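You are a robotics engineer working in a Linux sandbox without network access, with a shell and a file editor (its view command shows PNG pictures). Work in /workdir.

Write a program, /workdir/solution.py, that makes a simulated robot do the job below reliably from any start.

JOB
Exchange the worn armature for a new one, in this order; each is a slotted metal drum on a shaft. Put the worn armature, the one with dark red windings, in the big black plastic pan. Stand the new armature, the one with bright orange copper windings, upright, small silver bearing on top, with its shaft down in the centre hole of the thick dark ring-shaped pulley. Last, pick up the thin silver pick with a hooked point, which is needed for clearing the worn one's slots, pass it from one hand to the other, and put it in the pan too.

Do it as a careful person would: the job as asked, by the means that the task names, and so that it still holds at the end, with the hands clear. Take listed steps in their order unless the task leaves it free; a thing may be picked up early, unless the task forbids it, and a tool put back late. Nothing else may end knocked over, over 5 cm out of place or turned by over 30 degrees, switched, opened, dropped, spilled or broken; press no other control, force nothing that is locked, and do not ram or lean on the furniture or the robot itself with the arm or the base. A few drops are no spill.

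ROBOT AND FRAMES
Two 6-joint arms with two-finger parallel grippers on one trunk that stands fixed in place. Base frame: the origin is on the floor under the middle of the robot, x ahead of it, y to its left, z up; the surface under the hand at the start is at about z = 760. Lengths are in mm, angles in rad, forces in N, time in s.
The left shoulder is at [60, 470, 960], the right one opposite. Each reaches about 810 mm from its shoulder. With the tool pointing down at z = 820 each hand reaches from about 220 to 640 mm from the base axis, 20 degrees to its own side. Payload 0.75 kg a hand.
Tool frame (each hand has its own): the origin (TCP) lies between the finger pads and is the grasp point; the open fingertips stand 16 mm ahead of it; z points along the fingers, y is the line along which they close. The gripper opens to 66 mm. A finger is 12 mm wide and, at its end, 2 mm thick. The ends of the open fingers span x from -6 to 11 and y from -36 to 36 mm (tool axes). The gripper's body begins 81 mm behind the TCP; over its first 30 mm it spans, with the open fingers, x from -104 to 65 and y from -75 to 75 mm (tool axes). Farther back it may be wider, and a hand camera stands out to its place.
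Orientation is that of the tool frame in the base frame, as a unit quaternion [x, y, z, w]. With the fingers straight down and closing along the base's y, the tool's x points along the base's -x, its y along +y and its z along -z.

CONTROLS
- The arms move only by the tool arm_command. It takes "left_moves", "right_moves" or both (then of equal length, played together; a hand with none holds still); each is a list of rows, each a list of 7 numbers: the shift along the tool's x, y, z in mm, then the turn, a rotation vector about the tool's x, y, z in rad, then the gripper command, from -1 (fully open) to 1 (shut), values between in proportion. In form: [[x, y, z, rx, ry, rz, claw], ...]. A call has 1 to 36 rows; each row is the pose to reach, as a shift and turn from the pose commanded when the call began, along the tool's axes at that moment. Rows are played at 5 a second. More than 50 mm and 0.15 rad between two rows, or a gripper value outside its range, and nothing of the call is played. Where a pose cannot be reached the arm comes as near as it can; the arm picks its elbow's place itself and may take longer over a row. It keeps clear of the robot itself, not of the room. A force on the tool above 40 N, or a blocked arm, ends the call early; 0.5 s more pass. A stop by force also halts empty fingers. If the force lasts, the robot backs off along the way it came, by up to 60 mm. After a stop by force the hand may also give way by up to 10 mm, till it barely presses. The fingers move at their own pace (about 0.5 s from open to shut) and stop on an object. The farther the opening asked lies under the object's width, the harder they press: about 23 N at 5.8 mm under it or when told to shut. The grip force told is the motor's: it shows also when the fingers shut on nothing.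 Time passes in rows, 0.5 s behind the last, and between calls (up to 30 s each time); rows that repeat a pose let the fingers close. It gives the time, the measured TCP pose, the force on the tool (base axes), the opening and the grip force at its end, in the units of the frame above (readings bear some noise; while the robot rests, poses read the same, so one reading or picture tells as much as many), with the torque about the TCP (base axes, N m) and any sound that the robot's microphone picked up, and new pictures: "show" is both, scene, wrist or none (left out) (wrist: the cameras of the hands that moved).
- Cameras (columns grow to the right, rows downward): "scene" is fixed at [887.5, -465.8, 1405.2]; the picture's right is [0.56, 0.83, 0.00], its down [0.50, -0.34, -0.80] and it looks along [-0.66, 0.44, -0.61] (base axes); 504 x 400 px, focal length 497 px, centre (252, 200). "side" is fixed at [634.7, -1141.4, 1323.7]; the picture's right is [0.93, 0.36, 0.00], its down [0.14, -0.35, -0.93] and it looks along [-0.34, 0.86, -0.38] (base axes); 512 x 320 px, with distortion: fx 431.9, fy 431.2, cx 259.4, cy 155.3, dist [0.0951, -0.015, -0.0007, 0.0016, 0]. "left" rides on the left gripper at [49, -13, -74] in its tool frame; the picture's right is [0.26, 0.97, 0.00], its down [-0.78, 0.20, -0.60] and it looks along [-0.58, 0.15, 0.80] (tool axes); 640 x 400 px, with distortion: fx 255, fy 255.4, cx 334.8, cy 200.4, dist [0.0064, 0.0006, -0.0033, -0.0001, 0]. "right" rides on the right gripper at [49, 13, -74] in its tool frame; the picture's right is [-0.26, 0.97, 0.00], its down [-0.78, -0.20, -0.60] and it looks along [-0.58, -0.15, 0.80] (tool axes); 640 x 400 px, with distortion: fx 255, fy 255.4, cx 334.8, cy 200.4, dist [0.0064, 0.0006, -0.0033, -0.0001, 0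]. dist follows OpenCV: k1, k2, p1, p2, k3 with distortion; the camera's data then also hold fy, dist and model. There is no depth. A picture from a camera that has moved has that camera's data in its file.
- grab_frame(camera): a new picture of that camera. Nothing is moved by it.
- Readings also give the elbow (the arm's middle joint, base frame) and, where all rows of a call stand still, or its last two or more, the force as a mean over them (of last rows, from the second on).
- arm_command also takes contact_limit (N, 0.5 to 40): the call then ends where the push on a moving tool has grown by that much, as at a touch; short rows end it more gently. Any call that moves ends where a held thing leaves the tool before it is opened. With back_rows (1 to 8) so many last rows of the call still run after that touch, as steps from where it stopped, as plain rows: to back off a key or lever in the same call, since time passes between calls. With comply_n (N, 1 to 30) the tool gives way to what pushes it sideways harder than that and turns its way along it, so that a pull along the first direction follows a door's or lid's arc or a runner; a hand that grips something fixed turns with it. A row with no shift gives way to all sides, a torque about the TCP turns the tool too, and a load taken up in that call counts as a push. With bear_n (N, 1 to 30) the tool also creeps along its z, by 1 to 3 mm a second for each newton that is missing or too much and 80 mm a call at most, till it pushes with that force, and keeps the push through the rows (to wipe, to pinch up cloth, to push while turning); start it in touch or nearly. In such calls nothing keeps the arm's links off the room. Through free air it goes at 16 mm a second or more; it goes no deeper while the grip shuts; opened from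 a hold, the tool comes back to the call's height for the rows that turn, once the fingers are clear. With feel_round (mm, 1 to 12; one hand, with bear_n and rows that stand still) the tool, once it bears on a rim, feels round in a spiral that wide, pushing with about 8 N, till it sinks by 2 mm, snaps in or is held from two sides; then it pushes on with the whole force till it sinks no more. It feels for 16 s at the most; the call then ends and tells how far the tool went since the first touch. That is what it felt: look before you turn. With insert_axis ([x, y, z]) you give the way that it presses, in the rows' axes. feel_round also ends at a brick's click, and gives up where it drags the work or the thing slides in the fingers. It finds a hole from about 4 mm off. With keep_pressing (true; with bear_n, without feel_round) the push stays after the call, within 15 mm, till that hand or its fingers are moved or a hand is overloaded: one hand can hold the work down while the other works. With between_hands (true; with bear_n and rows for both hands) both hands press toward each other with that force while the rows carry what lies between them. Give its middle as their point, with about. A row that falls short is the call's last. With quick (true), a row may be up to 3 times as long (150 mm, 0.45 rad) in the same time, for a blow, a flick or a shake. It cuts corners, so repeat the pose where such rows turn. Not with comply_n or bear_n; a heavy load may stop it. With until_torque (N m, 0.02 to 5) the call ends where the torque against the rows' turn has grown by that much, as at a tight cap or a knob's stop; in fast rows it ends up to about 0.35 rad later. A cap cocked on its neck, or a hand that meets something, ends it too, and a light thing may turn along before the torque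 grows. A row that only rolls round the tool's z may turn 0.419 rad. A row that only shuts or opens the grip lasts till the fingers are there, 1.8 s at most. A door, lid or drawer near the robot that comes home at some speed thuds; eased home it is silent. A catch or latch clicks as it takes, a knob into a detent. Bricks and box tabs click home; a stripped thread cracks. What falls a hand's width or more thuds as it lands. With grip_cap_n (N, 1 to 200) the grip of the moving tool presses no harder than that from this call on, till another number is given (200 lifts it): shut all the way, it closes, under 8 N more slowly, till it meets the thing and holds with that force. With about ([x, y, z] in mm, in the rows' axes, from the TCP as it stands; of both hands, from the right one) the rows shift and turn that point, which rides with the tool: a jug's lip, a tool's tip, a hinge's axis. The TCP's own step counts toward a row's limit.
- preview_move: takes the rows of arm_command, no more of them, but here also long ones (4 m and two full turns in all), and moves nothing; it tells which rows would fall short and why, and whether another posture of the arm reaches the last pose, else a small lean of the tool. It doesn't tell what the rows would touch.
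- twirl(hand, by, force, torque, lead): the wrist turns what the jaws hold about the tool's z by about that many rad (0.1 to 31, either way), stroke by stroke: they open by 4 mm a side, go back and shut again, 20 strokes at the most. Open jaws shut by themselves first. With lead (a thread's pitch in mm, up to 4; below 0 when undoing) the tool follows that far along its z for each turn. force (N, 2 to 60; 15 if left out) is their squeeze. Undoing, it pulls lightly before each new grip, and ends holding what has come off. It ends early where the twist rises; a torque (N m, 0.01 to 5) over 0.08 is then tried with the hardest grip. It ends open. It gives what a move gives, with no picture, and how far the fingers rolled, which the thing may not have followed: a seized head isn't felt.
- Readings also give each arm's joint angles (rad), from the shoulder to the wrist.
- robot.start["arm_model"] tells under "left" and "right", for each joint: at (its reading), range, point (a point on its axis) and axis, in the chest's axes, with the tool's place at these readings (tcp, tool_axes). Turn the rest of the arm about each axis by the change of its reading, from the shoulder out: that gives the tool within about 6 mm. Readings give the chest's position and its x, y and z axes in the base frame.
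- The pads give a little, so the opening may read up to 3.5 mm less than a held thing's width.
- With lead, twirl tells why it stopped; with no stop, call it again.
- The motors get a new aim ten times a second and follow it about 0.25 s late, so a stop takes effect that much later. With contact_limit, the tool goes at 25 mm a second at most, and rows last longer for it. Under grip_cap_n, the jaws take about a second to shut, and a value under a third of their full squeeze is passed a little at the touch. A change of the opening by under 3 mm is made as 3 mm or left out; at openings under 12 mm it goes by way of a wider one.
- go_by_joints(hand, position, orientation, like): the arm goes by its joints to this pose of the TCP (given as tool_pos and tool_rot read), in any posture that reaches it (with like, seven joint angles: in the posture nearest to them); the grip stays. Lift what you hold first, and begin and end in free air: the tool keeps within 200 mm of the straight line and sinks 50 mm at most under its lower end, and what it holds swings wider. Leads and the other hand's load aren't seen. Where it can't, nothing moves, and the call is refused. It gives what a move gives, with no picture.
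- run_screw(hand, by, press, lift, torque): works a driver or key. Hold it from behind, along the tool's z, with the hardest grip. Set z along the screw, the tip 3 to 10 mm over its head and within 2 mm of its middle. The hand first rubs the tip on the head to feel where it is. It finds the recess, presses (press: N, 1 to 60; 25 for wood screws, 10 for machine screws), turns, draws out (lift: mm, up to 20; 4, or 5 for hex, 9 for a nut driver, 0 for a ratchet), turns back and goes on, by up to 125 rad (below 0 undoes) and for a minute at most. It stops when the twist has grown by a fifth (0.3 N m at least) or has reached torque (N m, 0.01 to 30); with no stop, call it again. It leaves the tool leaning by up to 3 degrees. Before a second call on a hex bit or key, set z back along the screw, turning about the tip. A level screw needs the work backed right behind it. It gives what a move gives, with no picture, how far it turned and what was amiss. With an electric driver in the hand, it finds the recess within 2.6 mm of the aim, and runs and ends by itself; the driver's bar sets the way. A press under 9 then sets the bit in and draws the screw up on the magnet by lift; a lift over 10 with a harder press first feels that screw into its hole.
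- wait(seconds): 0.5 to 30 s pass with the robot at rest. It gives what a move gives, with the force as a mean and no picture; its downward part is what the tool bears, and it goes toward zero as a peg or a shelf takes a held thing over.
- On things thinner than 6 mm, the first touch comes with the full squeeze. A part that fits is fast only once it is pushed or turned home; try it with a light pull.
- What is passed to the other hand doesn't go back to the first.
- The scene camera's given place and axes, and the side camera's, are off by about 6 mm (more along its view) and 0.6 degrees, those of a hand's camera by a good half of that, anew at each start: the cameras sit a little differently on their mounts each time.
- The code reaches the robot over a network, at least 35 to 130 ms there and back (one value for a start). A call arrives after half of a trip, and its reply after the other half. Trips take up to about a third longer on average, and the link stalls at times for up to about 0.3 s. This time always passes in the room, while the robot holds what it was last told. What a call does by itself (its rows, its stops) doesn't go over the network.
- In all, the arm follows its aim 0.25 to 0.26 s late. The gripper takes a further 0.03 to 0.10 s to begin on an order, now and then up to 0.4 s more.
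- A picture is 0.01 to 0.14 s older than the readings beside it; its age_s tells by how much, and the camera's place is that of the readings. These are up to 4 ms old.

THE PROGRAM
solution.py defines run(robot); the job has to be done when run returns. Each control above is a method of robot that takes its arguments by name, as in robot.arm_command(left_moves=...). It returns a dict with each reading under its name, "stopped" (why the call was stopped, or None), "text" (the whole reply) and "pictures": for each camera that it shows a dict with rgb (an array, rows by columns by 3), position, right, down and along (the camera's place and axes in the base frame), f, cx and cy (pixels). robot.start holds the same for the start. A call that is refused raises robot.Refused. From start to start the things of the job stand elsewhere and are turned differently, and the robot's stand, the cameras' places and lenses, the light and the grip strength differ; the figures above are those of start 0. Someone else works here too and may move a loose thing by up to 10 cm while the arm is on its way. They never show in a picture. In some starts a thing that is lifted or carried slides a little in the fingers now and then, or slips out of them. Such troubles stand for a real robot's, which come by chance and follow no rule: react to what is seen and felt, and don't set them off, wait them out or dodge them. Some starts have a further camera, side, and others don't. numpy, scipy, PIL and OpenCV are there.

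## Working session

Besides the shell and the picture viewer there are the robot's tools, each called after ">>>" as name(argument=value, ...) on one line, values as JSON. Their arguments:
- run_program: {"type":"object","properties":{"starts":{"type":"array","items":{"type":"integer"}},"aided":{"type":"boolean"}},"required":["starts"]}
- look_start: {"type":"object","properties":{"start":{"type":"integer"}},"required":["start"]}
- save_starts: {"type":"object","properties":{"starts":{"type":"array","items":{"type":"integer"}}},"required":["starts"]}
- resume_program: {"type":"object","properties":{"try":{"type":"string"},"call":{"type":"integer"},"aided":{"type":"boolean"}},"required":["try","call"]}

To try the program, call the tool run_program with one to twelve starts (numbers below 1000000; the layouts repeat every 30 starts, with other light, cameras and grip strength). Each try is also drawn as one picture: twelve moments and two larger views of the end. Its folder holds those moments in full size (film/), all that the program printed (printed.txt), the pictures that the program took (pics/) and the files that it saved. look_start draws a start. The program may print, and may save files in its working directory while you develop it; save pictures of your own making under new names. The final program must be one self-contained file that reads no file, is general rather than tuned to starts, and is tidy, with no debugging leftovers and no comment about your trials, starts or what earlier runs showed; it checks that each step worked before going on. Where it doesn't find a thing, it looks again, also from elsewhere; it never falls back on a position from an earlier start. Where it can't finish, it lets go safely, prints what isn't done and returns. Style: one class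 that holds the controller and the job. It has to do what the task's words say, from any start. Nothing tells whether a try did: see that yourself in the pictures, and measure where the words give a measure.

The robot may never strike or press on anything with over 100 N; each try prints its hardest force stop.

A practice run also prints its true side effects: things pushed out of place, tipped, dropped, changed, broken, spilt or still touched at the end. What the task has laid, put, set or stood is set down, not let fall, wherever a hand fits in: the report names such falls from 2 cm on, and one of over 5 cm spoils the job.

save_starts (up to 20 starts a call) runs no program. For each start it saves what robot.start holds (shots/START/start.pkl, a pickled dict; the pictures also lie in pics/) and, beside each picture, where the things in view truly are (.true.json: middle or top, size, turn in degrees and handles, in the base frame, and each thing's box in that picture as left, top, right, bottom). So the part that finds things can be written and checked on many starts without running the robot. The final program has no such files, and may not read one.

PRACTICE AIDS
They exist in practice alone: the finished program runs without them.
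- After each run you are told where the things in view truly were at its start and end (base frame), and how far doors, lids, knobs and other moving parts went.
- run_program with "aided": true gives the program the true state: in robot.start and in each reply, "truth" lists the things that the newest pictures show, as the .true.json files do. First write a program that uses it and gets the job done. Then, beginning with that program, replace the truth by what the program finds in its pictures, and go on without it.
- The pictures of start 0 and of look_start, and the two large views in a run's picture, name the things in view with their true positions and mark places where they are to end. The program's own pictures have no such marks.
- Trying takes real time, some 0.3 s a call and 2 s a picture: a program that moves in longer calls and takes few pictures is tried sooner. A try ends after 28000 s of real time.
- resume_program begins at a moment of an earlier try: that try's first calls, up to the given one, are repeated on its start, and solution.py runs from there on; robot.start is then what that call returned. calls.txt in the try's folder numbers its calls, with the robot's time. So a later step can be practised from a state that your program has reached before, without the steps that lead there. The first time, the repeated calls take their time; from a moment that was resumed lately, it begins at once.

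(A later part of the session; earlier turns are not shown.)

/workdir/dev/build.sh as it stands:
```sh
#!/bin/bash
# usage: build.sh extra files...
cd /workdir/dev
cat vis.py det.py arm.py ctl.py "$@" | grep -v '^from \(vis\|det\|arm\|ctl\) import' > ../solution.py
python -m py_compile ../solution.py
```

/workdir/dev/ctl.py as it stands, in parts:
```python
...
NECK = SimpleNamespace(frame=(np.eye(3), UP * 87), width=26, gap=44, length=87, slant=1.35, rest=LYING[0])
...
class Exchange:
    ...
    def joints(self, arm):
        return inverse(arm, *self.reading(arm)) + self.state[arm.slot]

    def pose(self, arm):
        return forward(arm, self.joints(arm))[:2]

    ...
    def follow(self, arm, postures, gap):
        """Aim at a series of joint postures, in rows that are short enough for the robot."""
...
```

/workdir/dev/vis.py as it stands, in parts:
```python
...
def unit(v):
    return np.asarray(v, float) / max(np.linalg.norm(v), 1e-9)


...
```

```bash
cd /workdir/dev; cat > x_draw.py <<'E'
def experiment(s):
    np.set_printoptions(precision=0,suppress=True)
    a=s.left; a.held='new'; a.gap=0; a.end=NECK
    q0=s.joints(a); c=q0.copy(); u=unit((s.pose(a)[1]-a.shoulder)*[1,1,0])
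    def step(d,n=1):
        nonlocal c
        qs=[c+np.array(d)*1e-3*k/n for k in range(1,n+1)]; c=qs[-1]
        ok=s.follow(a,qs,0); F=np.array(s.reply['left_ft_force'])
        print('cmd',(c-q0)[[1,2,4]]*1e3,'q',(s.joints(a)-q0)[[1,2,4]]*1e3,'Fr %.0f Fz %.0f'%(F@u,F[2]),'M',np.round(s.reply['left_ft_torque'],1).tolist(),'' if ok else 'STOP')
        if not ok: c=s.joints(a)
    step([0,0,0,0,0,0]); step([0,0,-20,0,0,0])
    for k in range(8): step([0,-20,0,0,0,0])
    for k in range(3): step([0,25,0,0,0,0])
    for k in range(3): step([0,0,25,0,0,0])
    for k in range(4): step([0,-25,0,0,0,0])
E
./build.sh job.py probe.py x_draw.py
```

```text
(no output)
```

>>> resume_program(try="016_start21", call=95)

```text
start 21: the program ran to its end; ended at 222 s after 20 calls; force stops 2, the hardest at 40 N; side effects: pulley was pushed out of place; spare armature is still touched; spare armature does not stay where it was left; picture: runs/021_start21/film.png
truly, at the start (base frame, mm): armature middle [481.0, -170.0, 815.0], turned -82.0 degrees; drain pan middle [380.0, -351.0, 789.0], turned -16.0 degrees; new armature middle [373.0, 116.0, 815.0], turned 61.0 degrees; pulley bore top [470.0, -50.0, 763.0], turned -90.0 degrees; hook pick middle [315.0, -105.0, 764.0], turned -77.0 degrees; new armature bearing middle [373.0, 116.0, 859.0], turned to -0.0 degrees (shut 0.0, open 360.0); pulley middle [470.0, -50.0, 778.0], turned -90.0 degrees; pulley bearing middle [470.0, -50.0, 781.0], turned to -0.0 degrees (shut 0.0, open 360.0); scorched slot wedge middle [457.0, -145.0, 829.0], turned -82.0 degrees; armature bearing middle [481.0, -170.0, 859.0], turned to -0.0 degrees (shut 0.0, open 360.0); slot wedge middle [451.0, -154.0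, 814.0], turned -82.0 degrees; compressor shaft middle [626.0, 104.0, 878.0], turned to -0.0 degrees (shut 0.0, open 360.0); slot wedge middle [475.0, -204.0, 814.0], turned -82.0 degrees; slot wedge middle [465.0, -200.0, 814.0], turned -82.0 degrees; slot wedge middle [456.0, -194.0, 814.0], turned -82.0 degrees; slot wedge middle [450.0, -185.0, 814.0], turned -82.0 degrees
truly, at the end (base frame, mm): armature middle [359.0, -353.0, 801.0], turned -85.0 degrees; drain pan middle [380.0, -351.0, 789.0], turned -16.0 degrees; new armature middle [455.0, -31.0, 838.0], turned 7.0 degrees; pulley bore top [399.0, -62.0, 763.0], turned -92.0 degrees; hook pick middle [315.0, -105.0, 764.0], turned -77.0 degrees; new armature bearing middle [457.0, -34.0, 883.0], turned to 0.3 degrees (shut 0.0, open 360.0); pulley middle [399.0, -62.0, 778.0], turned -92.0 degrees; pulley bearing middle [399.0, -62.0, 781.0], turned to -0.0 degrees (shut 0.0, open 360.0); socket wrench middle [584.0, 0.0, 768.0], turned 4.0 degrees; slot wedge middle [348.0, -374.0, 825.0], turned -85.0 degrees; slot wedge middle [342.0, -366.0, 828.0], turned -85.0 degrees; slot wedge middle [338.0, -356.0, 828.0], turned -85.0 degrees; wire scrap middle [595.0, -116.0, 766.0], turned -82.0 degrees; slot wedge middle [336.0, -345.0, 825.0], turned -85.0 degrees; compressor shaft middle [626.0, 104.0, 878.0], turned to -0.0 degrees (shut 0.0, open 360.0); armature bearing middle [392.0, -339.0, 827.0], turned to 5.4 degrees (shut 0.0, open 360.0)
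truly, parts that move: new armature bearing turns from 0 (shut) to 360 (open) degrees: -0 at the start, -0 to 0.3 on the way, 0.3 at the end; pulley bearing turns from 0 (shut) to 360 (open) degrees: -0 at the start, -0 to -0 on the way, -0 at the end; armature bearing turns from 0 (shut) to 360 (open) degrees: -0 at the start, -0 to 5.4 on the way, 5.4 at the end; compressor shaft turns from 0 (shut) to 360 (open) degrees: -0 at the start, -0 to -0 on the way, -0 at the end
cmd [0. 0. 0.] q [ 1. -1.  0.] Fr -13 Fz -1 M [0.2, 0.1, -0.1] 
cmd [  0. -20.   0.] q [ 3. -5. -8.] Fr -19 Fz -3 M [0.3, 0.2, -0.2] 
cmd [-20. -20.   0.] q [ 2. -6. -8.] Fr -7 Fz -7 M [0.2, 0.1, -0.1] 
cmd [-40. -20.   0.] q [ 2. -8. -9.] Fr -7 Fz -14 M [-0.2, -0.2, 0.1] 
cmd [-60. -20.   0.] q [ 0. -9. -9.] Fr 22 Fz -12 M [0.2, 0.3, -0.1] 
cmd [-80. -20.   0.] q [ -0.  -9. -10.] Fr 28 Fz -16 M [0.1, 0.2, -0.1] 
cmd [-100.  -20.    0.] q [ -1.  -9. -11.] Fr 6 Fz -1 M [-0.2, -0.3, 0.2] STOP
cmd [-21.  -9. -11.] q [ -1. -10.  -3.] Fr 7 Fz -6 M [-0.1, -0.1, 0.1] 
cmd [-41.  -9. -11.] q [-2. -7. -8.] Fr 11 Fz -9 M [-0.1, -0.3, 0.1] 
cmd [-61.  -9. -11.] q [-2. -9. -1.] Fr 27 Fz -12 M [0.2, 0.2, -0.1] 
cmd [-36.  -9. -11.] q [-3. -5. -5.] Fr 5 Fz -9 M [-0.3, -0.2, 0.2] 
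cmd [-11.  -9. -11.] q [-3. -7. -2.] Fr -16 Fz -6 M [-0.2, -0.2, 0.2] 
cmd [ 14.  -9. -11.] q [ 9. -7. -6.] Fr -6 Fz -0 M [0.1, 0.0, -0.0] 
cmd [ 14.  16. -11.] q [10.  8. -7.] Fr 3 Fz 1 M [-0.2, -0.2, 0.1] 
cmd [ 14.  41. -11.] q [  9.  39. -10.] Fr 4 Fz 1 M [-0.1, 0.1, 0.0] 
cmd [ 14.  66. -11.] q [11. 64. -7.] Fr 6 Fz 0 M [0.1, -0.0, -0.1] 
cmd [-11.  66. -11.] q [10. 68. -9.] Fr 11 Fz -7 M [-0.3, -0.2, 0.2] 
cmd [-36.  66. -11.] q [10. 67. -6.] Fr 23 Fz -12 M [0.2, 0.1, -0.1] 
cmd [-61.  66. -11.] q [ 5. 69. -7.] Fr 24 Fz -17 M [-0.2, -0.1, 0.1] 
cmd [-86.  66. -11.] q [ 5. 69. -4.] Fr 6 Fz -0 M [-0.2, -0.2, 0.1] STOP
```

```bash
cd /workdir/dev; ls; wc -l vis.py det.py arm.py ctl.py job.py probe.py; cat ctl.py
```

```text
arm.py
base.py
build.sh
col.py
common.py
ctl.py
dbg.py
det.py
dig.py
dig2.py
e4.py
exp1.py
exp2.py
exp3.py
fing.py
fing2.py
fing3.py
fing4.py
fr.py
job.py
kin.py
old1
probe.py
sh.py
t1.py
t10.py
t11.py
t12.py
t13.py
t14.py
t15.py
t16.py
t17.py
t18.py
t19.py
t2.py
t20.py
t21.py
t22.py
t23.py
t24.py
t25.py
t26.py
t27.py
t28.py
t29.py
t3.py
t30.py
t31.py
t32.py
t4.py
t5.py
t6.py
t7.py
t8.py
t9.py
v0.py
views.pkl
vis.py
x_draw.py
x_events.py
x_prev.py
x_sync.py
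x_topple.py
  243 vis.py
  144 det.py
   41 arm.py
  505 ctl.py
  430 job.py
   87 probe.py
 1450 total
from arm import *

LABELS = {'worn': 'worn armature', 'new': 'new armature', 'pulley': 'pulley', 'pan': 'pan', 'pick': 'pick'}
PLATE_FRONT, PLATE_TOP = 181.0, 838.0
LOOSE, FIRM = 12, 200
PINCH = np.array([3.0, 0.0, 14.0])
SOLIDS = {'worn': ((13, 0, 110), (38, 34, 80)), 'new': ((13, 0, 110), (38, 34, 73)), 'pulley': ((52, 0, 36),),
          'pick': ((62, -4, 4),)}
BODY = np.vstack([np.mgrid[-104:66:16.9, -75:76:15, -111:-80:30].reshape(3, -1).T,
                  np.mgrid[-60:61:30, -50:51:25, -231:-130:30].reshape(3, -1).T])
# The two places at which an armature can be pinched: a frame with z away from the drum, the width there, the length
# to the other end, the most that the fingers can slant across the axis, and the tilt at which it rests on that other end.
NECK = SimpleNamespace(frame=(np.eye(3), UP * 87), width=26, gap=44, length=87, slant=1.35, rest=LYING[0])
STUB = SimpleNamespace(frame=(rot(SIDEWAYS * np.pi), UP * 11), width=9, gap=30, length=99, slant=1.75, rest=np.pi - LYING[2])


def compose(a, b):
    return a[0] @ b[0], a[0] @ b[1] + a[1]


def invert(a):
    return a[0].T, -a[0].T @ a[1]


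def raised(pose, height):
    return pose[0], pose[1] + UP * height


def backed(pose, distance):
    return pose[0], pose[1] - pose[0][:, 2] * distance


def leaning(yaw, pitch=0.0, roll=0.0):
    """Tool orientation whose fingers lean from straight down by pitch towards yaw, and sideways by roll."""
    return rot(UP * yaw) @ rot([0, -pitch, 0]) @ rot([roll, 0, 0]) @ DOWN


def tilt_of(R):
    return np.arccos(np.clip(R[2, 2], -1, 1))


def pitch_of(axis):
    """How far the fingers lean against an axis, given in the tool frame, that points back at the hand."""
    return np.arctan2(-axis[0], -axis[2])


def cheapest(options):
    """The cheapest (cost, choice) pair; the choice is None if none is possible."""
    cost, choice = min(options, key=lambda option: option[0], default=(np.inf, None))
    return cost, choice if cost < np.inf else None


def pivoted(pose, angle):
    """A pose in the tool frame, turned about the line that joins the fingertips."""
    R = rot(SIDEWAYS * angle)
    return compose((R, PINCH - R @ PINCH), pose)


def displaced(a, b):
    """Whether two poses of a thing differ by more than a second look could explain."""
    return np.linalg.norm(a[1] - b[1]) > 18 or np.linalg.norm(rotvec(a[0].T @ b[0])) > 0.35


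def pinch(end, spin, pitch, depth=0.0):
    """Tool pose, in an armature's frame, that pinches one of its ends."""
    R = leaning(spin, pitch)
    return compose(end.frame, (R, R @ (UP * depth - PINCH)))


def squared(pose):
    """A round thing's pose in the hand, spun about its own axis so that its y is the closing line."""
    z = pose[0][:, 2]
    x = unit(np.cross(SIDEWAYS, z))
    return np.c_[x, np.cross(z, x), z], pose[1]


def laid(R, p):
    """A lying armature's pose, spun about its own axis so that its y is level."""
    return rot(UP * heading(R[:, 2])) @ rot(SIDEWAYS * tilt_of(R)), p


def outline(name, pose):
    """Points on the surface of a thing."""
    points = np.linspace([-63, 0, 0], [26, 0, 0], 8) if name == 'pick' else points_of(MODELS[name])[::4]
    return points @ pose[0].T + pose[1]


class Exchange:
    """Controller and job."""

    def __init__(self, robot):
        self.robot, self.reply = robot, robot.start
        self.arms = self.left, self.right = self.new_arm('left', 0), self.new_arm('right', 6)
        self.slots = {'worn': 12, 'new': 14, 'pulley': 16}
        self.state = np.zeros(18)
        self.doubt = np.diag(np.r_[JOINT_ERROR, JOINT_ERROR, np.full(6, 500.0)] ** 2)
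        self.things, self.marks, self.tools_from, self.passed = {}, {}, None, False

    def new_arm(self, name, slot):
        model = self.reply['arm_model'][name]
        points = np.array([*model['point'], model['tcp']])[1::2] @ self.reply['chest axes'] + self.reply['chest position']
        arm = SimpleNamespace(name=name, slot=slice(slot, slot + 6), shoulder=points[0], side=np.sign(points[0, 1]),
                              links=np.linalg.norm(np.diff(points, axis=0), axis=1), gap=66.0, mount=None, held=None, unsure=0.5)
        arm.aim = self.reading(arm)
        return arm

    # Readings

    def reading(self, arm):
        return (Rotation.from_quat(self.reply[arm.name + '_tool_rot']).as_matrix(),
                np.array(self.reply[arm.name + '_tool_pos'], float))

    def joints(self, arm):
        return inverse(arm, *self.reading(arm)) + self.state[arm.slot]

    def pose(self, arm):
        return forward(arm, self.joints(arm))[:2]

    def opening(self, arm):
        return self.reply[arm.name + '_finger_gap']

    def holding(self, arm):
        """Whether the fingers still have their thing; if not, it is expected on the bench below."""
        if arm.held and self.opening(arm) < (1.5 if arm.held == 'pick' else 5):
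            self.things[arm.held] = np.eye(3), np.r_[self.pose(arm)[1][:2], BENCH]
            arm.held = None
        return bool(arm.held)

    # Motion

    def play(self, arm, steps, **options):
        """Send (pose, opening) steps as rows; False if the robot ended them early."""
        for first in range(0, len(steps), 36):
            rows, chunk = [], steps[first:first + 36]
            for pose, gap in chunk:
                R, p = compose(invert(arm.aim), pose)
                rows.append([*map(float, p), *map(float, rotvec(R)), float(1 - gap / 33)])
            self.reply = self.robot.arm_command(**{arm.name + '_moves': rows}, **options)
            arm.aim, arm.gap = chunk[-1]
            if self.reply['stopped'] or 'out of reach' in self.reply['text']:
                for halted in self.arms:
                    halted.aim, halted.unsure = self.reading(halted), 1.0
                return False
        return True

    def follow(self, arm, postures, gap):
        """Aim at a series of joint postures, in rows that are short enough for the robot."""
        aims = [arm.aim]
        for q in postures:
            (R0, p0), (R, p) = aims[-1], forward(arm, q - self.state[arm.slot])[:2]
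            turn = rotvec(R0.T @ R)
            parts = int(max(np.linalg.norm(p - p0) / 48, np.linalg.norm(turn) / 0.145)) + 1
            aims += [(R0 @ rot(turn * k / parts), p0 + (p - p0) * k / parts) for k in range(1, parts + 1)]
        return self.play(arm, [(aim, gap) for aim in aims[1:] + aims[-1:]])

    @staticmethod
    def path(arm, start, goal, shares):
        """Poses along a straight line, turned as the joints would turn them."""
        a, b = inverse(arm, *start), inverse(arm, *goal)
        return [(forward(arm, a + (b - a) * s)[0], start[1] + (goal[1] - start[1]) * s) for s in shares]

    def move(self, arm, *goals, speed=28.0, gap=None, touching=False):
        """Go through poses, aiming ahead of each joint by what its friction holds back."""
        here, q, postures = self.pose(arm), self.joints(arm), []
        lag = inverse(arm, *arm.aim) + self.state[arm.slot] - q
        for goal in goals:
            turn = np.abs(inverse(arm, *goal) - q).max()
            count = int(1.5 * max(np.linalg.norm(goal[1] - here[1]), 220 * turn) / speed) + 1
            for pose in self.path(arm, here, goal, 0.5 - 0.5 * np.cos(np.pi * np.arange(1, count + 1) / count)):
                change, (back, ahead) = inverse(arm, *pose, JOINT_LOW[2]) - q, friction(arm, q)
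                lag = np.clip(lag, np.where(change > 3e-4, ahead, back - 0.015), np.where(change < -3e-4, back, ahead + 0.015))
                q = q + change
                postures.append(q + lag)
            here = goal
        if not self.follow(arm, postures, arm.gap if gap is None else gap):
            return False
        if not touching and len(postures) > 2:
            # The commanded pose is known only roughly, above all after a stop; a miss in free air shows its error.
            arm.aim = forward(arm, inverse(arm, *arm.aim) + arm.unsure * (self.joints(arm) - q))[:2]
            arm.unsure = max(0.7 * arm.unsure, 0.15)
        return True

    def settle(self, arm, goal, speed=14.0):
        """Go to a pose and correct until the readings agree with it."""
        for _ in range(4):
            if not self.move(arm, goal, speed=speed) or np.linalg.norm(self.pose(arm)[1] - goal[1]) < 2:
                return

    def ease(self, arm):
        """Stop pressing, without moving."""
        q = self.joints(arm)
        self.follow(arm, [q + friction(arm, q).mean(axis=0)], arm.gap)

    def draw_in(self, arm):
        """Bend a stretched arm by lifting first and folding then: at once, the joints' friction would stop it."""
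        q, shares = self.joints(arm), np.linspace(0, 1, 15)[1:, None]
        lifting = q + shares * [0, -0.2, -0.04, 0, 0.2, 0]
        folding = lifting[-1] + shares * [0, 0.04, 0.32, 0, -0.2, 0]
        self.move(arm, *(forward(arm, posture)[:2] for posture in [*lifting, *folding]))

    def grip(self, arm, *gaps):
        return self.play(arm, [(arm.aim, gap) for gap in gaps])

    def squeeze(self, arm, force):
        self.play(arm, [(arm.aim, 0)] * 3, grip_cap_n=force)

    def touch_down(self, arm, goal, press, gap=None):
        """Lower onto a surface that should stop the hand at goal, until the arm gives way by about press."""
        self.settle(arm, raised(goal, 8))
        target = raised(goal, -press)
        for _ in range(4):
            if not self.move(arm, target, speed=5, gap=gap, touching=True) or self.pose(arm)[1][2] - target[1][2] > 0.6 * press + 0.5:
                return
            target = raised(target, min(self.pose(arm)[1][2] - target[1][2], 0) - 0.8 * press)

    def travel(self, arm, goal, level=935.0, gap=None):
        """Go over the things on the bench: up, across and down."""
        for speed in (28, 16):
            here = self.pose(arm)
            rise, drop = level - here[1][2], level - goal[1][2]
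            route = [raised(here, rise)] * int(rise > 8) + [raised(goal, drop)] * int(drop > 8)
            if self.move(arm, *route, goal, speed=speed, gap=gap) or (arm.held and not self.holding(arm)):
                return

    def carry(self, arm, goal):
        """Take the held thing to a pose on the lowest level that clears what is in between; False if that fails."""
        for speed in (18, 12, 12):
            ends = self.pose(arm), goal
            lowest = [outline(arm.held, compose(pose, arm.grasp))[:, 2].min() - BENCH for pose in ends]
            for level in (40, 62, 85, 115, 145):
                start, end = (raised(pose, max(level - low, 0)) for pose, low in zip(ends, lowest))
                route = self.path(arm, start, end, np.linspace(0.1, 1, 10))
                if min(self.clearance(outline(arm.held, compose(pose, arm.grasp))) for pose in route) > 20:
                    break
            self.move(arm, start, end, goal, speed=speed)
            if not self.holding(arm) or np.linalg.norm(self.pose(arm)[1] - goal[1]) < 25:
                return bool(arm.held)
            self.draw_in(arm)
            if not self.holding(arm):
                break
        return False

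    def let_go(self, arm, gap):
        """Open the fingers gently and draw them straight back."""
        if arm.held:
            self.things[arm.held], arm.held = compose(self.pose(arm), arm.grasp), None
        self.ease(arm)
        self.grip(arm, min(self.opening(arm) + 3, gap), gap, gap)
        self.move(arm, backed(self.pose(arm), 60), speed=16)

    def park(self, arm):
        R, p = self.pose(arm)
        if arm.side * p[1] < 410 or p[2] < 940:
            self.travel(arm, (leaning(0), np.array([320, 450 * arm.side, 1000.0])))

    # Planning

    @staticmethod
    def strain(arm, pose):
        """A cost for the posture that reaches a pose; infinite if there is none."""
        q = inverse(arm, *pose)
        if (q < JOINT_LOW).any() or (q > JOINT_HIGH).any():
            return np.inf
        margin = np.minimum(q - JOINT_LOW, JOINT_HIGH - q)
        stretch = max(1.05 - q[2], 0)
        return 0.05 * (q[3] ** 2 + 0.5 * q[5] ** 2) + 3 * np.square(np.maximum(0.35 - margin, 0)).sum() + 60 * stretch ** 3

    def clearance(self, points, ignore=()):
        """The least distance from points to the things on the bench."""
        least = np.maximum(points[:, 0] - PLATE_FRONT, points[:, 2] - PLATE_TOP).min()
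        for name, (R, p) in self.things.items():
            if name in ignore:
                continue
            x, y, z = ((points - p) @ R).T
            if name == 'pan':
                outside = np.c_[np.abs(x) - 75, np.abs(y) - 45]
                wall = np.linalg.norm(np.maximum(outside, 0), axis=1) - 20 - np.clip(z, 0, 58) / 5
                least = min(least, np.maximum(np.abs(wall) - 4, z - 58).min())
            for radius, low, high in SOLIDS.get(name, ()):
                least = min(least, np.max([np.hypot(x, y) - radius, low - z, z - high], axis=0).min())
        return least

    def hand_cost(self, arm, pose, gap, ignore=()):
        """A cost for putting a hand at a pose, by its posture, the room around it and the tools behind the pulley."""
        cost = self.strain(arm, pose)
        if cost == np.inf:
            return cost
        R, p = pose
        body = BODY @ R.T + p
        jaws = np.vstack([np.linspace(part[:4], 1.6 * part[4:] - 0.6 * part[:4], 9).reshape(-1, 3) for part, _ in fingers(gap)])
        behind = np.maximum(self.tools_from - body[:, 0], body[:, 2] - BENCH - 120).min()
        room = min(self.clearance(body), self.clearance(jaws @ R.T + p, ignore) + 4, body[:, 2].min() - BENCH - 5)
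        return cost + (np.inf if room < 3 else (max(22 - min(room, behind), 0) / 15) ** 2)

    def middle(self, name):
        R, p = self.things[name]
        return p + R[:, 2] * {'pick': 0, 'pulley': 30}.get(name, 55)

    def in_pan(self, points, margin=0.0):
        R, p = self.things['pan']
        return bool((np.abs((points - p) @ R) < [105 + margin, 75 + margin, 64]).all())

    def bench_places(self):
        """Places on the bare part of the bench."""
        places = level_grid([280, -360], [self.tools_from - 105, 360], 40, BENCH).reshape(-1, 3)
        return [place for place in places if 'pan' not in self.things or not self.in_pan(place, 40)]

    # Seeing

    def calibrate_camera(self, arm):
        """Measure where the hand camera sits, from the fingers against the bare bench."""
        best = -1.0
        for x, y, yaw, pitch in ((310, 560, 0.5, 0), (300, 640, 0.9, 0), (280, 480, 1.2, -0.2), (380, 560, 0.5, 0.7)):
            self.travel(arm, (leaning(arm.side * yaw, pitch), np.array([x, arm.side * y, 960.0])), gap=66)
            cam, (R, p) = self.picture(arm.name), self.reading(arm)
            cam.R, cam.p = cam.R @ R, (cam.p - p) @ R
            found = mount_error(cam, self.opening(arm))
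            if found.support > best:
                best, arm.mount = found.support, compose(invert((found.R, found.p)), (cam.R.T, cam.p))
            if best > 0.88:
                return

    def picture(self, source):
        return camera(self.robot.grab_frame(camera=source)['pictures'][source])

    def own_view(self, arm):
        """A picture from a hand's camera, placed in its tool frame, with its fingers masked."""
        cam = self.picture(arm.name)
        cam.R, cam.p = arm.mount[0].T, arm.mount[1]
        blank(cam, fingers(self.opening(arm), (FINGER, FINGER_ROOT)), np.eye(3), np.zeros(3))
        return cam

    def view(self, arm):
        """A picture from a hand's camera, placed by the calibrated arm, with its fingers and load masked."""
        cam = self.own_view(arm)
        if arm.held in ARMATURES:
            blank(cam, MODELS[arm.held], *arm.grasp, 8)
        return self.placed(arm, cam)

    def placed(self, arm, cam):
        R, cam.p = compose(self.pose(arm), arm.mount)
        cam.R = R.T
        return cam

    def learn(self, arm, name, found):
        """Kalman step on the joint errors and the place of a thing that stands upright on the bench."""
        k, middle = self.slots[name], points_of(MODELS[name]).mean(axis=0)
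        centre, (_, p, axes, points) = found.R @ middle + found.p, forward(arm, self.joints(arm))
        H = np.zeros((5, len(self.state)))
        H[:3, arm.slot], H[3:, arm.slot], H[:2, k:k + 2] = np.cross(axes, centre - points).T, axes.T[:2], -np.eye(2)
        miss = np.r_[centre - [*self.state[k:k + 2], BENCH + middle[2]], np.cross(UP, found.R[:, 2])[:2]]
        sight = centre - compose(self.pose(arm), arm.mount)[1]
        noise = np.linalg.inv(found.info + np.diag([1e-3] * 3 + [10] * 3))[:5, :5] + np.diag([0.8] * 3 + [0.012] * 2) ** 2
        noise[:3, :3] += np.outer(sight, sight) * (0.012 ** 2) + np.eye(3) * (sight @ sight) * 0.003 ** 2
        self.doubt[arm.slot, arm.slot] += np.diag(JOINT_ERROR / 25) ** 2
        for shifted in (1.0, 100.0):
            self.doubt[k:k + 2, k:k + 2] += np.eye(2) * shifted ** 2
            spread = self.doubt @ H.T
            weight = np.linalg.inv(H @ spread + noise)
            if miss @ weight @ miss < 22:
                self.state -= spread @ weight @ miss
                self.doubt -= spread @ weight @ spread.T
                return True
        return False

    def on_support(self, name, place):
        """Whether an armature at this place may be standing on the pulley or in the pan."""
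        over_pulley = 'pulley' in self.things and np.linalg.norm((place - self.things['pulley'][1])[:2]) < 60
        return name in ARMATURES and (over_pulley or ('pan' in self.things and self.in_pan(place)))

    def spot(self, arm, name, cam=None):
        """Find a resting thing in a hand camera's picture and note where it is."""
        cam = cam or self.view(arm)
        if name == 'pick':
            return self.spot_pick(cam, 0.5)
        spread, found = (20, 20, 12, 0.1, 0.1, 0.15), None
        close = name in ARMATURES and name in self.things and np.linalg.norm(self.middle(name) - cam.p) < 215
        if name in self.things:
            found = refine(cam, name, [self.things[name]], 36, spread)
        if close:
            still = fit(cam, MODELS[name], *self.things[name], spread)
            still.worth = still.support + 0.2
            found = best_of(found, still)
        for floor in (BENCH, PULLEY_TOP) if name in ARMATURES else (BENCH,):
            if not close and (found is None or found.worth < 0.8):
                found = best_of(found, find(cam, name, spread, floor))
        if found is None or found.worth < 0.62:
            return False
        if name in ARMATURES and not close:
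            found = right_way_round(cam, name, found, spread)
        upright = tilt_of(found.R) < 0.35
        if name in self.slots and upright and not self.on_support(name, found.p) and self.learn(arm, name, found):
            self.placed(arm, cam)
            self.things[name] = np.eye(3), np.r_[self.state[self.slots[name]:][:2], BENCH]
        elif name == 'pan':
            self.things[name] = rot(UP * heading(found.R[:, 0])), np.r_[found.p[:2], BENCH]
        elif upright or name == 'pulley':
            middle = points_of(MODELS[name]).mean(axis=0)
            self.things[name] = np.eye(3), found.p + found.R @ middle - middle
        else:
            self.things[name] = laid(found.R, found.p)
        return True

    def spot_pick(self, cam, needed):
        """Find the pick on the bare part of the bench and note where it is."""
        for name in MODELS.keys() & self.things.keys():
            blank(cam, MODELS[name], *self.things[name])
        searches = [(needed, lambda: find_pick(cam, (215, -520), (self.tools_from - 50, 520)))]
        if 'pick' in self.things:
            last = self.things['pick']
            searches.insert(0, (needed, lambda: find_pick(cam, last[1][:2] - 40, last[1][:2] + 40)))
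            if np.linalg.norm(last[1] - cam.p) < 200:
                searches = [(0.33, lambda: follow_pick(cam, last))]
        for least, search in searches:
            score, pose = search()
            if score > least:
                self.things['pick'] = pose
                return True
        return False

    def overview(self, *names):
        """Rough places of things from the fixed cameras."""
        for name in names:
            self.things.pop(name, None)
        for source in ('scene', 'side'):
            missing = [name for name in names if name not in self.things]
            if missing and source in self.robot.start['pictures']:
                cam = self.picture(source)
                for name in missing:
                    if name == 'pick':
                        self.spot_pick(cam, 0.42)
                    elif (found := find(cam, name, FIXED_SPREAD)) and found.worth > 0.68:
                        self.things[name] = found.R, found.p
                        if source == 'scene':
                            self.marks[name] = found.R, found.p

    def shifted(self, name):
        """Whether the scene camera shows a thing away from where it showed it last."""
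        cam, mark = self.picture('scene'), self.marks.get(name)
        if mark and fit(cam, MODELS[name], *mark, (1, 1, 0.5, 0.002, 0.002, 0.01), (2, 1.5)).support > 0.5:
            return False
        found = find(cam, name, FIXED_SPREAD)
        if not found or found.worth < 0.68:
            return False
        self.marks[name] = found.R, found.p
        moved = np.linalg.norm(found.p - (mark or self.things[name])[1]) > (8 if mark else 25)
        if moved:
            self.things[name] = self.marks[name]
        return moved

    def look_at(self, arm, place, distance, yaw=0.0):
        """Bring a place into the clear part of a hand camera's picture; with a load, that is off to one side."""
        loaded, turns, options = arm.held in ARMATURES, np.arange(-0.9, 1, 0.3), []
        if loaded:
            aims = [(turn ** 2, rot(UP * turn) @ self.pose(arm)[0], side) for turn in turns for side in (-0.72, 0.72)]
        else:
            aims = [(pitch ** 2 + turn ** 2, leaning(0.6 * heading(place - arm.shoulder) + yaw + turn, pitch), 0)
                    for turn in turns for pitch in np.arange(-0.3, 0.95, 0.1)]
        for cost, R, side in aims:
            pose = R, place - R @ (arm.mount[1] + arm.mount[0] @ unit([side, -0.45, 1]) * distance)
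            pose = raised(pose, max((950 if loaded else 925) - pose[1][2], 0))
            options.append((cost + self.strain(arm, pose), pose))
        _, pose = cheapest(options)
        if pose and loaded:
            self.carry(arm, pose)
        elif pose:
            self.travel(arm, pose, gap=None if arm.held else 60)
        return self.view(arm)

    def look_again(self, arm, name, yaw=0.0):
        """The picture in which a thing was found near where it was, or None."""
        if name in self.things:
            cam = self.look_at(arm, self.middle(name), {'pan': 350, 'pick': 235}.get(name, 250), yaw)
            if self.spot(arm, name, cam):
                return cam
        return None

    def locate(self, arm, name):
        """Look at a thing where it was, else where the fixed cameras see it, else all along the bench."""
        self.park(self.left if arm is self.right else self.right)
        if cam := self.look_again(arm, name):
            return cam
        last = self.things.get(name)
        self.overview(name)
        if last:
            self.things.setdefault(name, last)
        if cam := self.look_again(arm, name, 0.6) or self.look_again(arm, name, -0.6):
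            return cam
        self.things.pop(name, None)
        for x, y in ((330, 150), (330, -50), (360, -220), (450, 0), (450, 200), (360, 380), (340, 560)):
            cam = self.look_at(arm, np.array([x, y * arm.side, BENCH + 20]), 340)
            if self.spot(arm, name, cam):
                return self.look_again(arm, name) or cam
        raise RuntimeError(f'the {LABELS[name]} was not found')

    def survey(self, arm, name):
        """Look at the pulley and an armature from two sides, which also calibrates the arm."""
        self.park(self.left if arm is self.right else self.right)
        for yaw in (-0.6, 0.6):
            seen = [thing for thing in ('pulley', name) if thing in self.things]
            if seen:
                cam = self.look_at(arm, np.mean([self.middle(thing) for thing in seen], axis=0), 300, yaw)
                for thing in ('pulley', name):
                    self.spot(arm, thing, cam)
        self.locate(arm, 'pulley')
```

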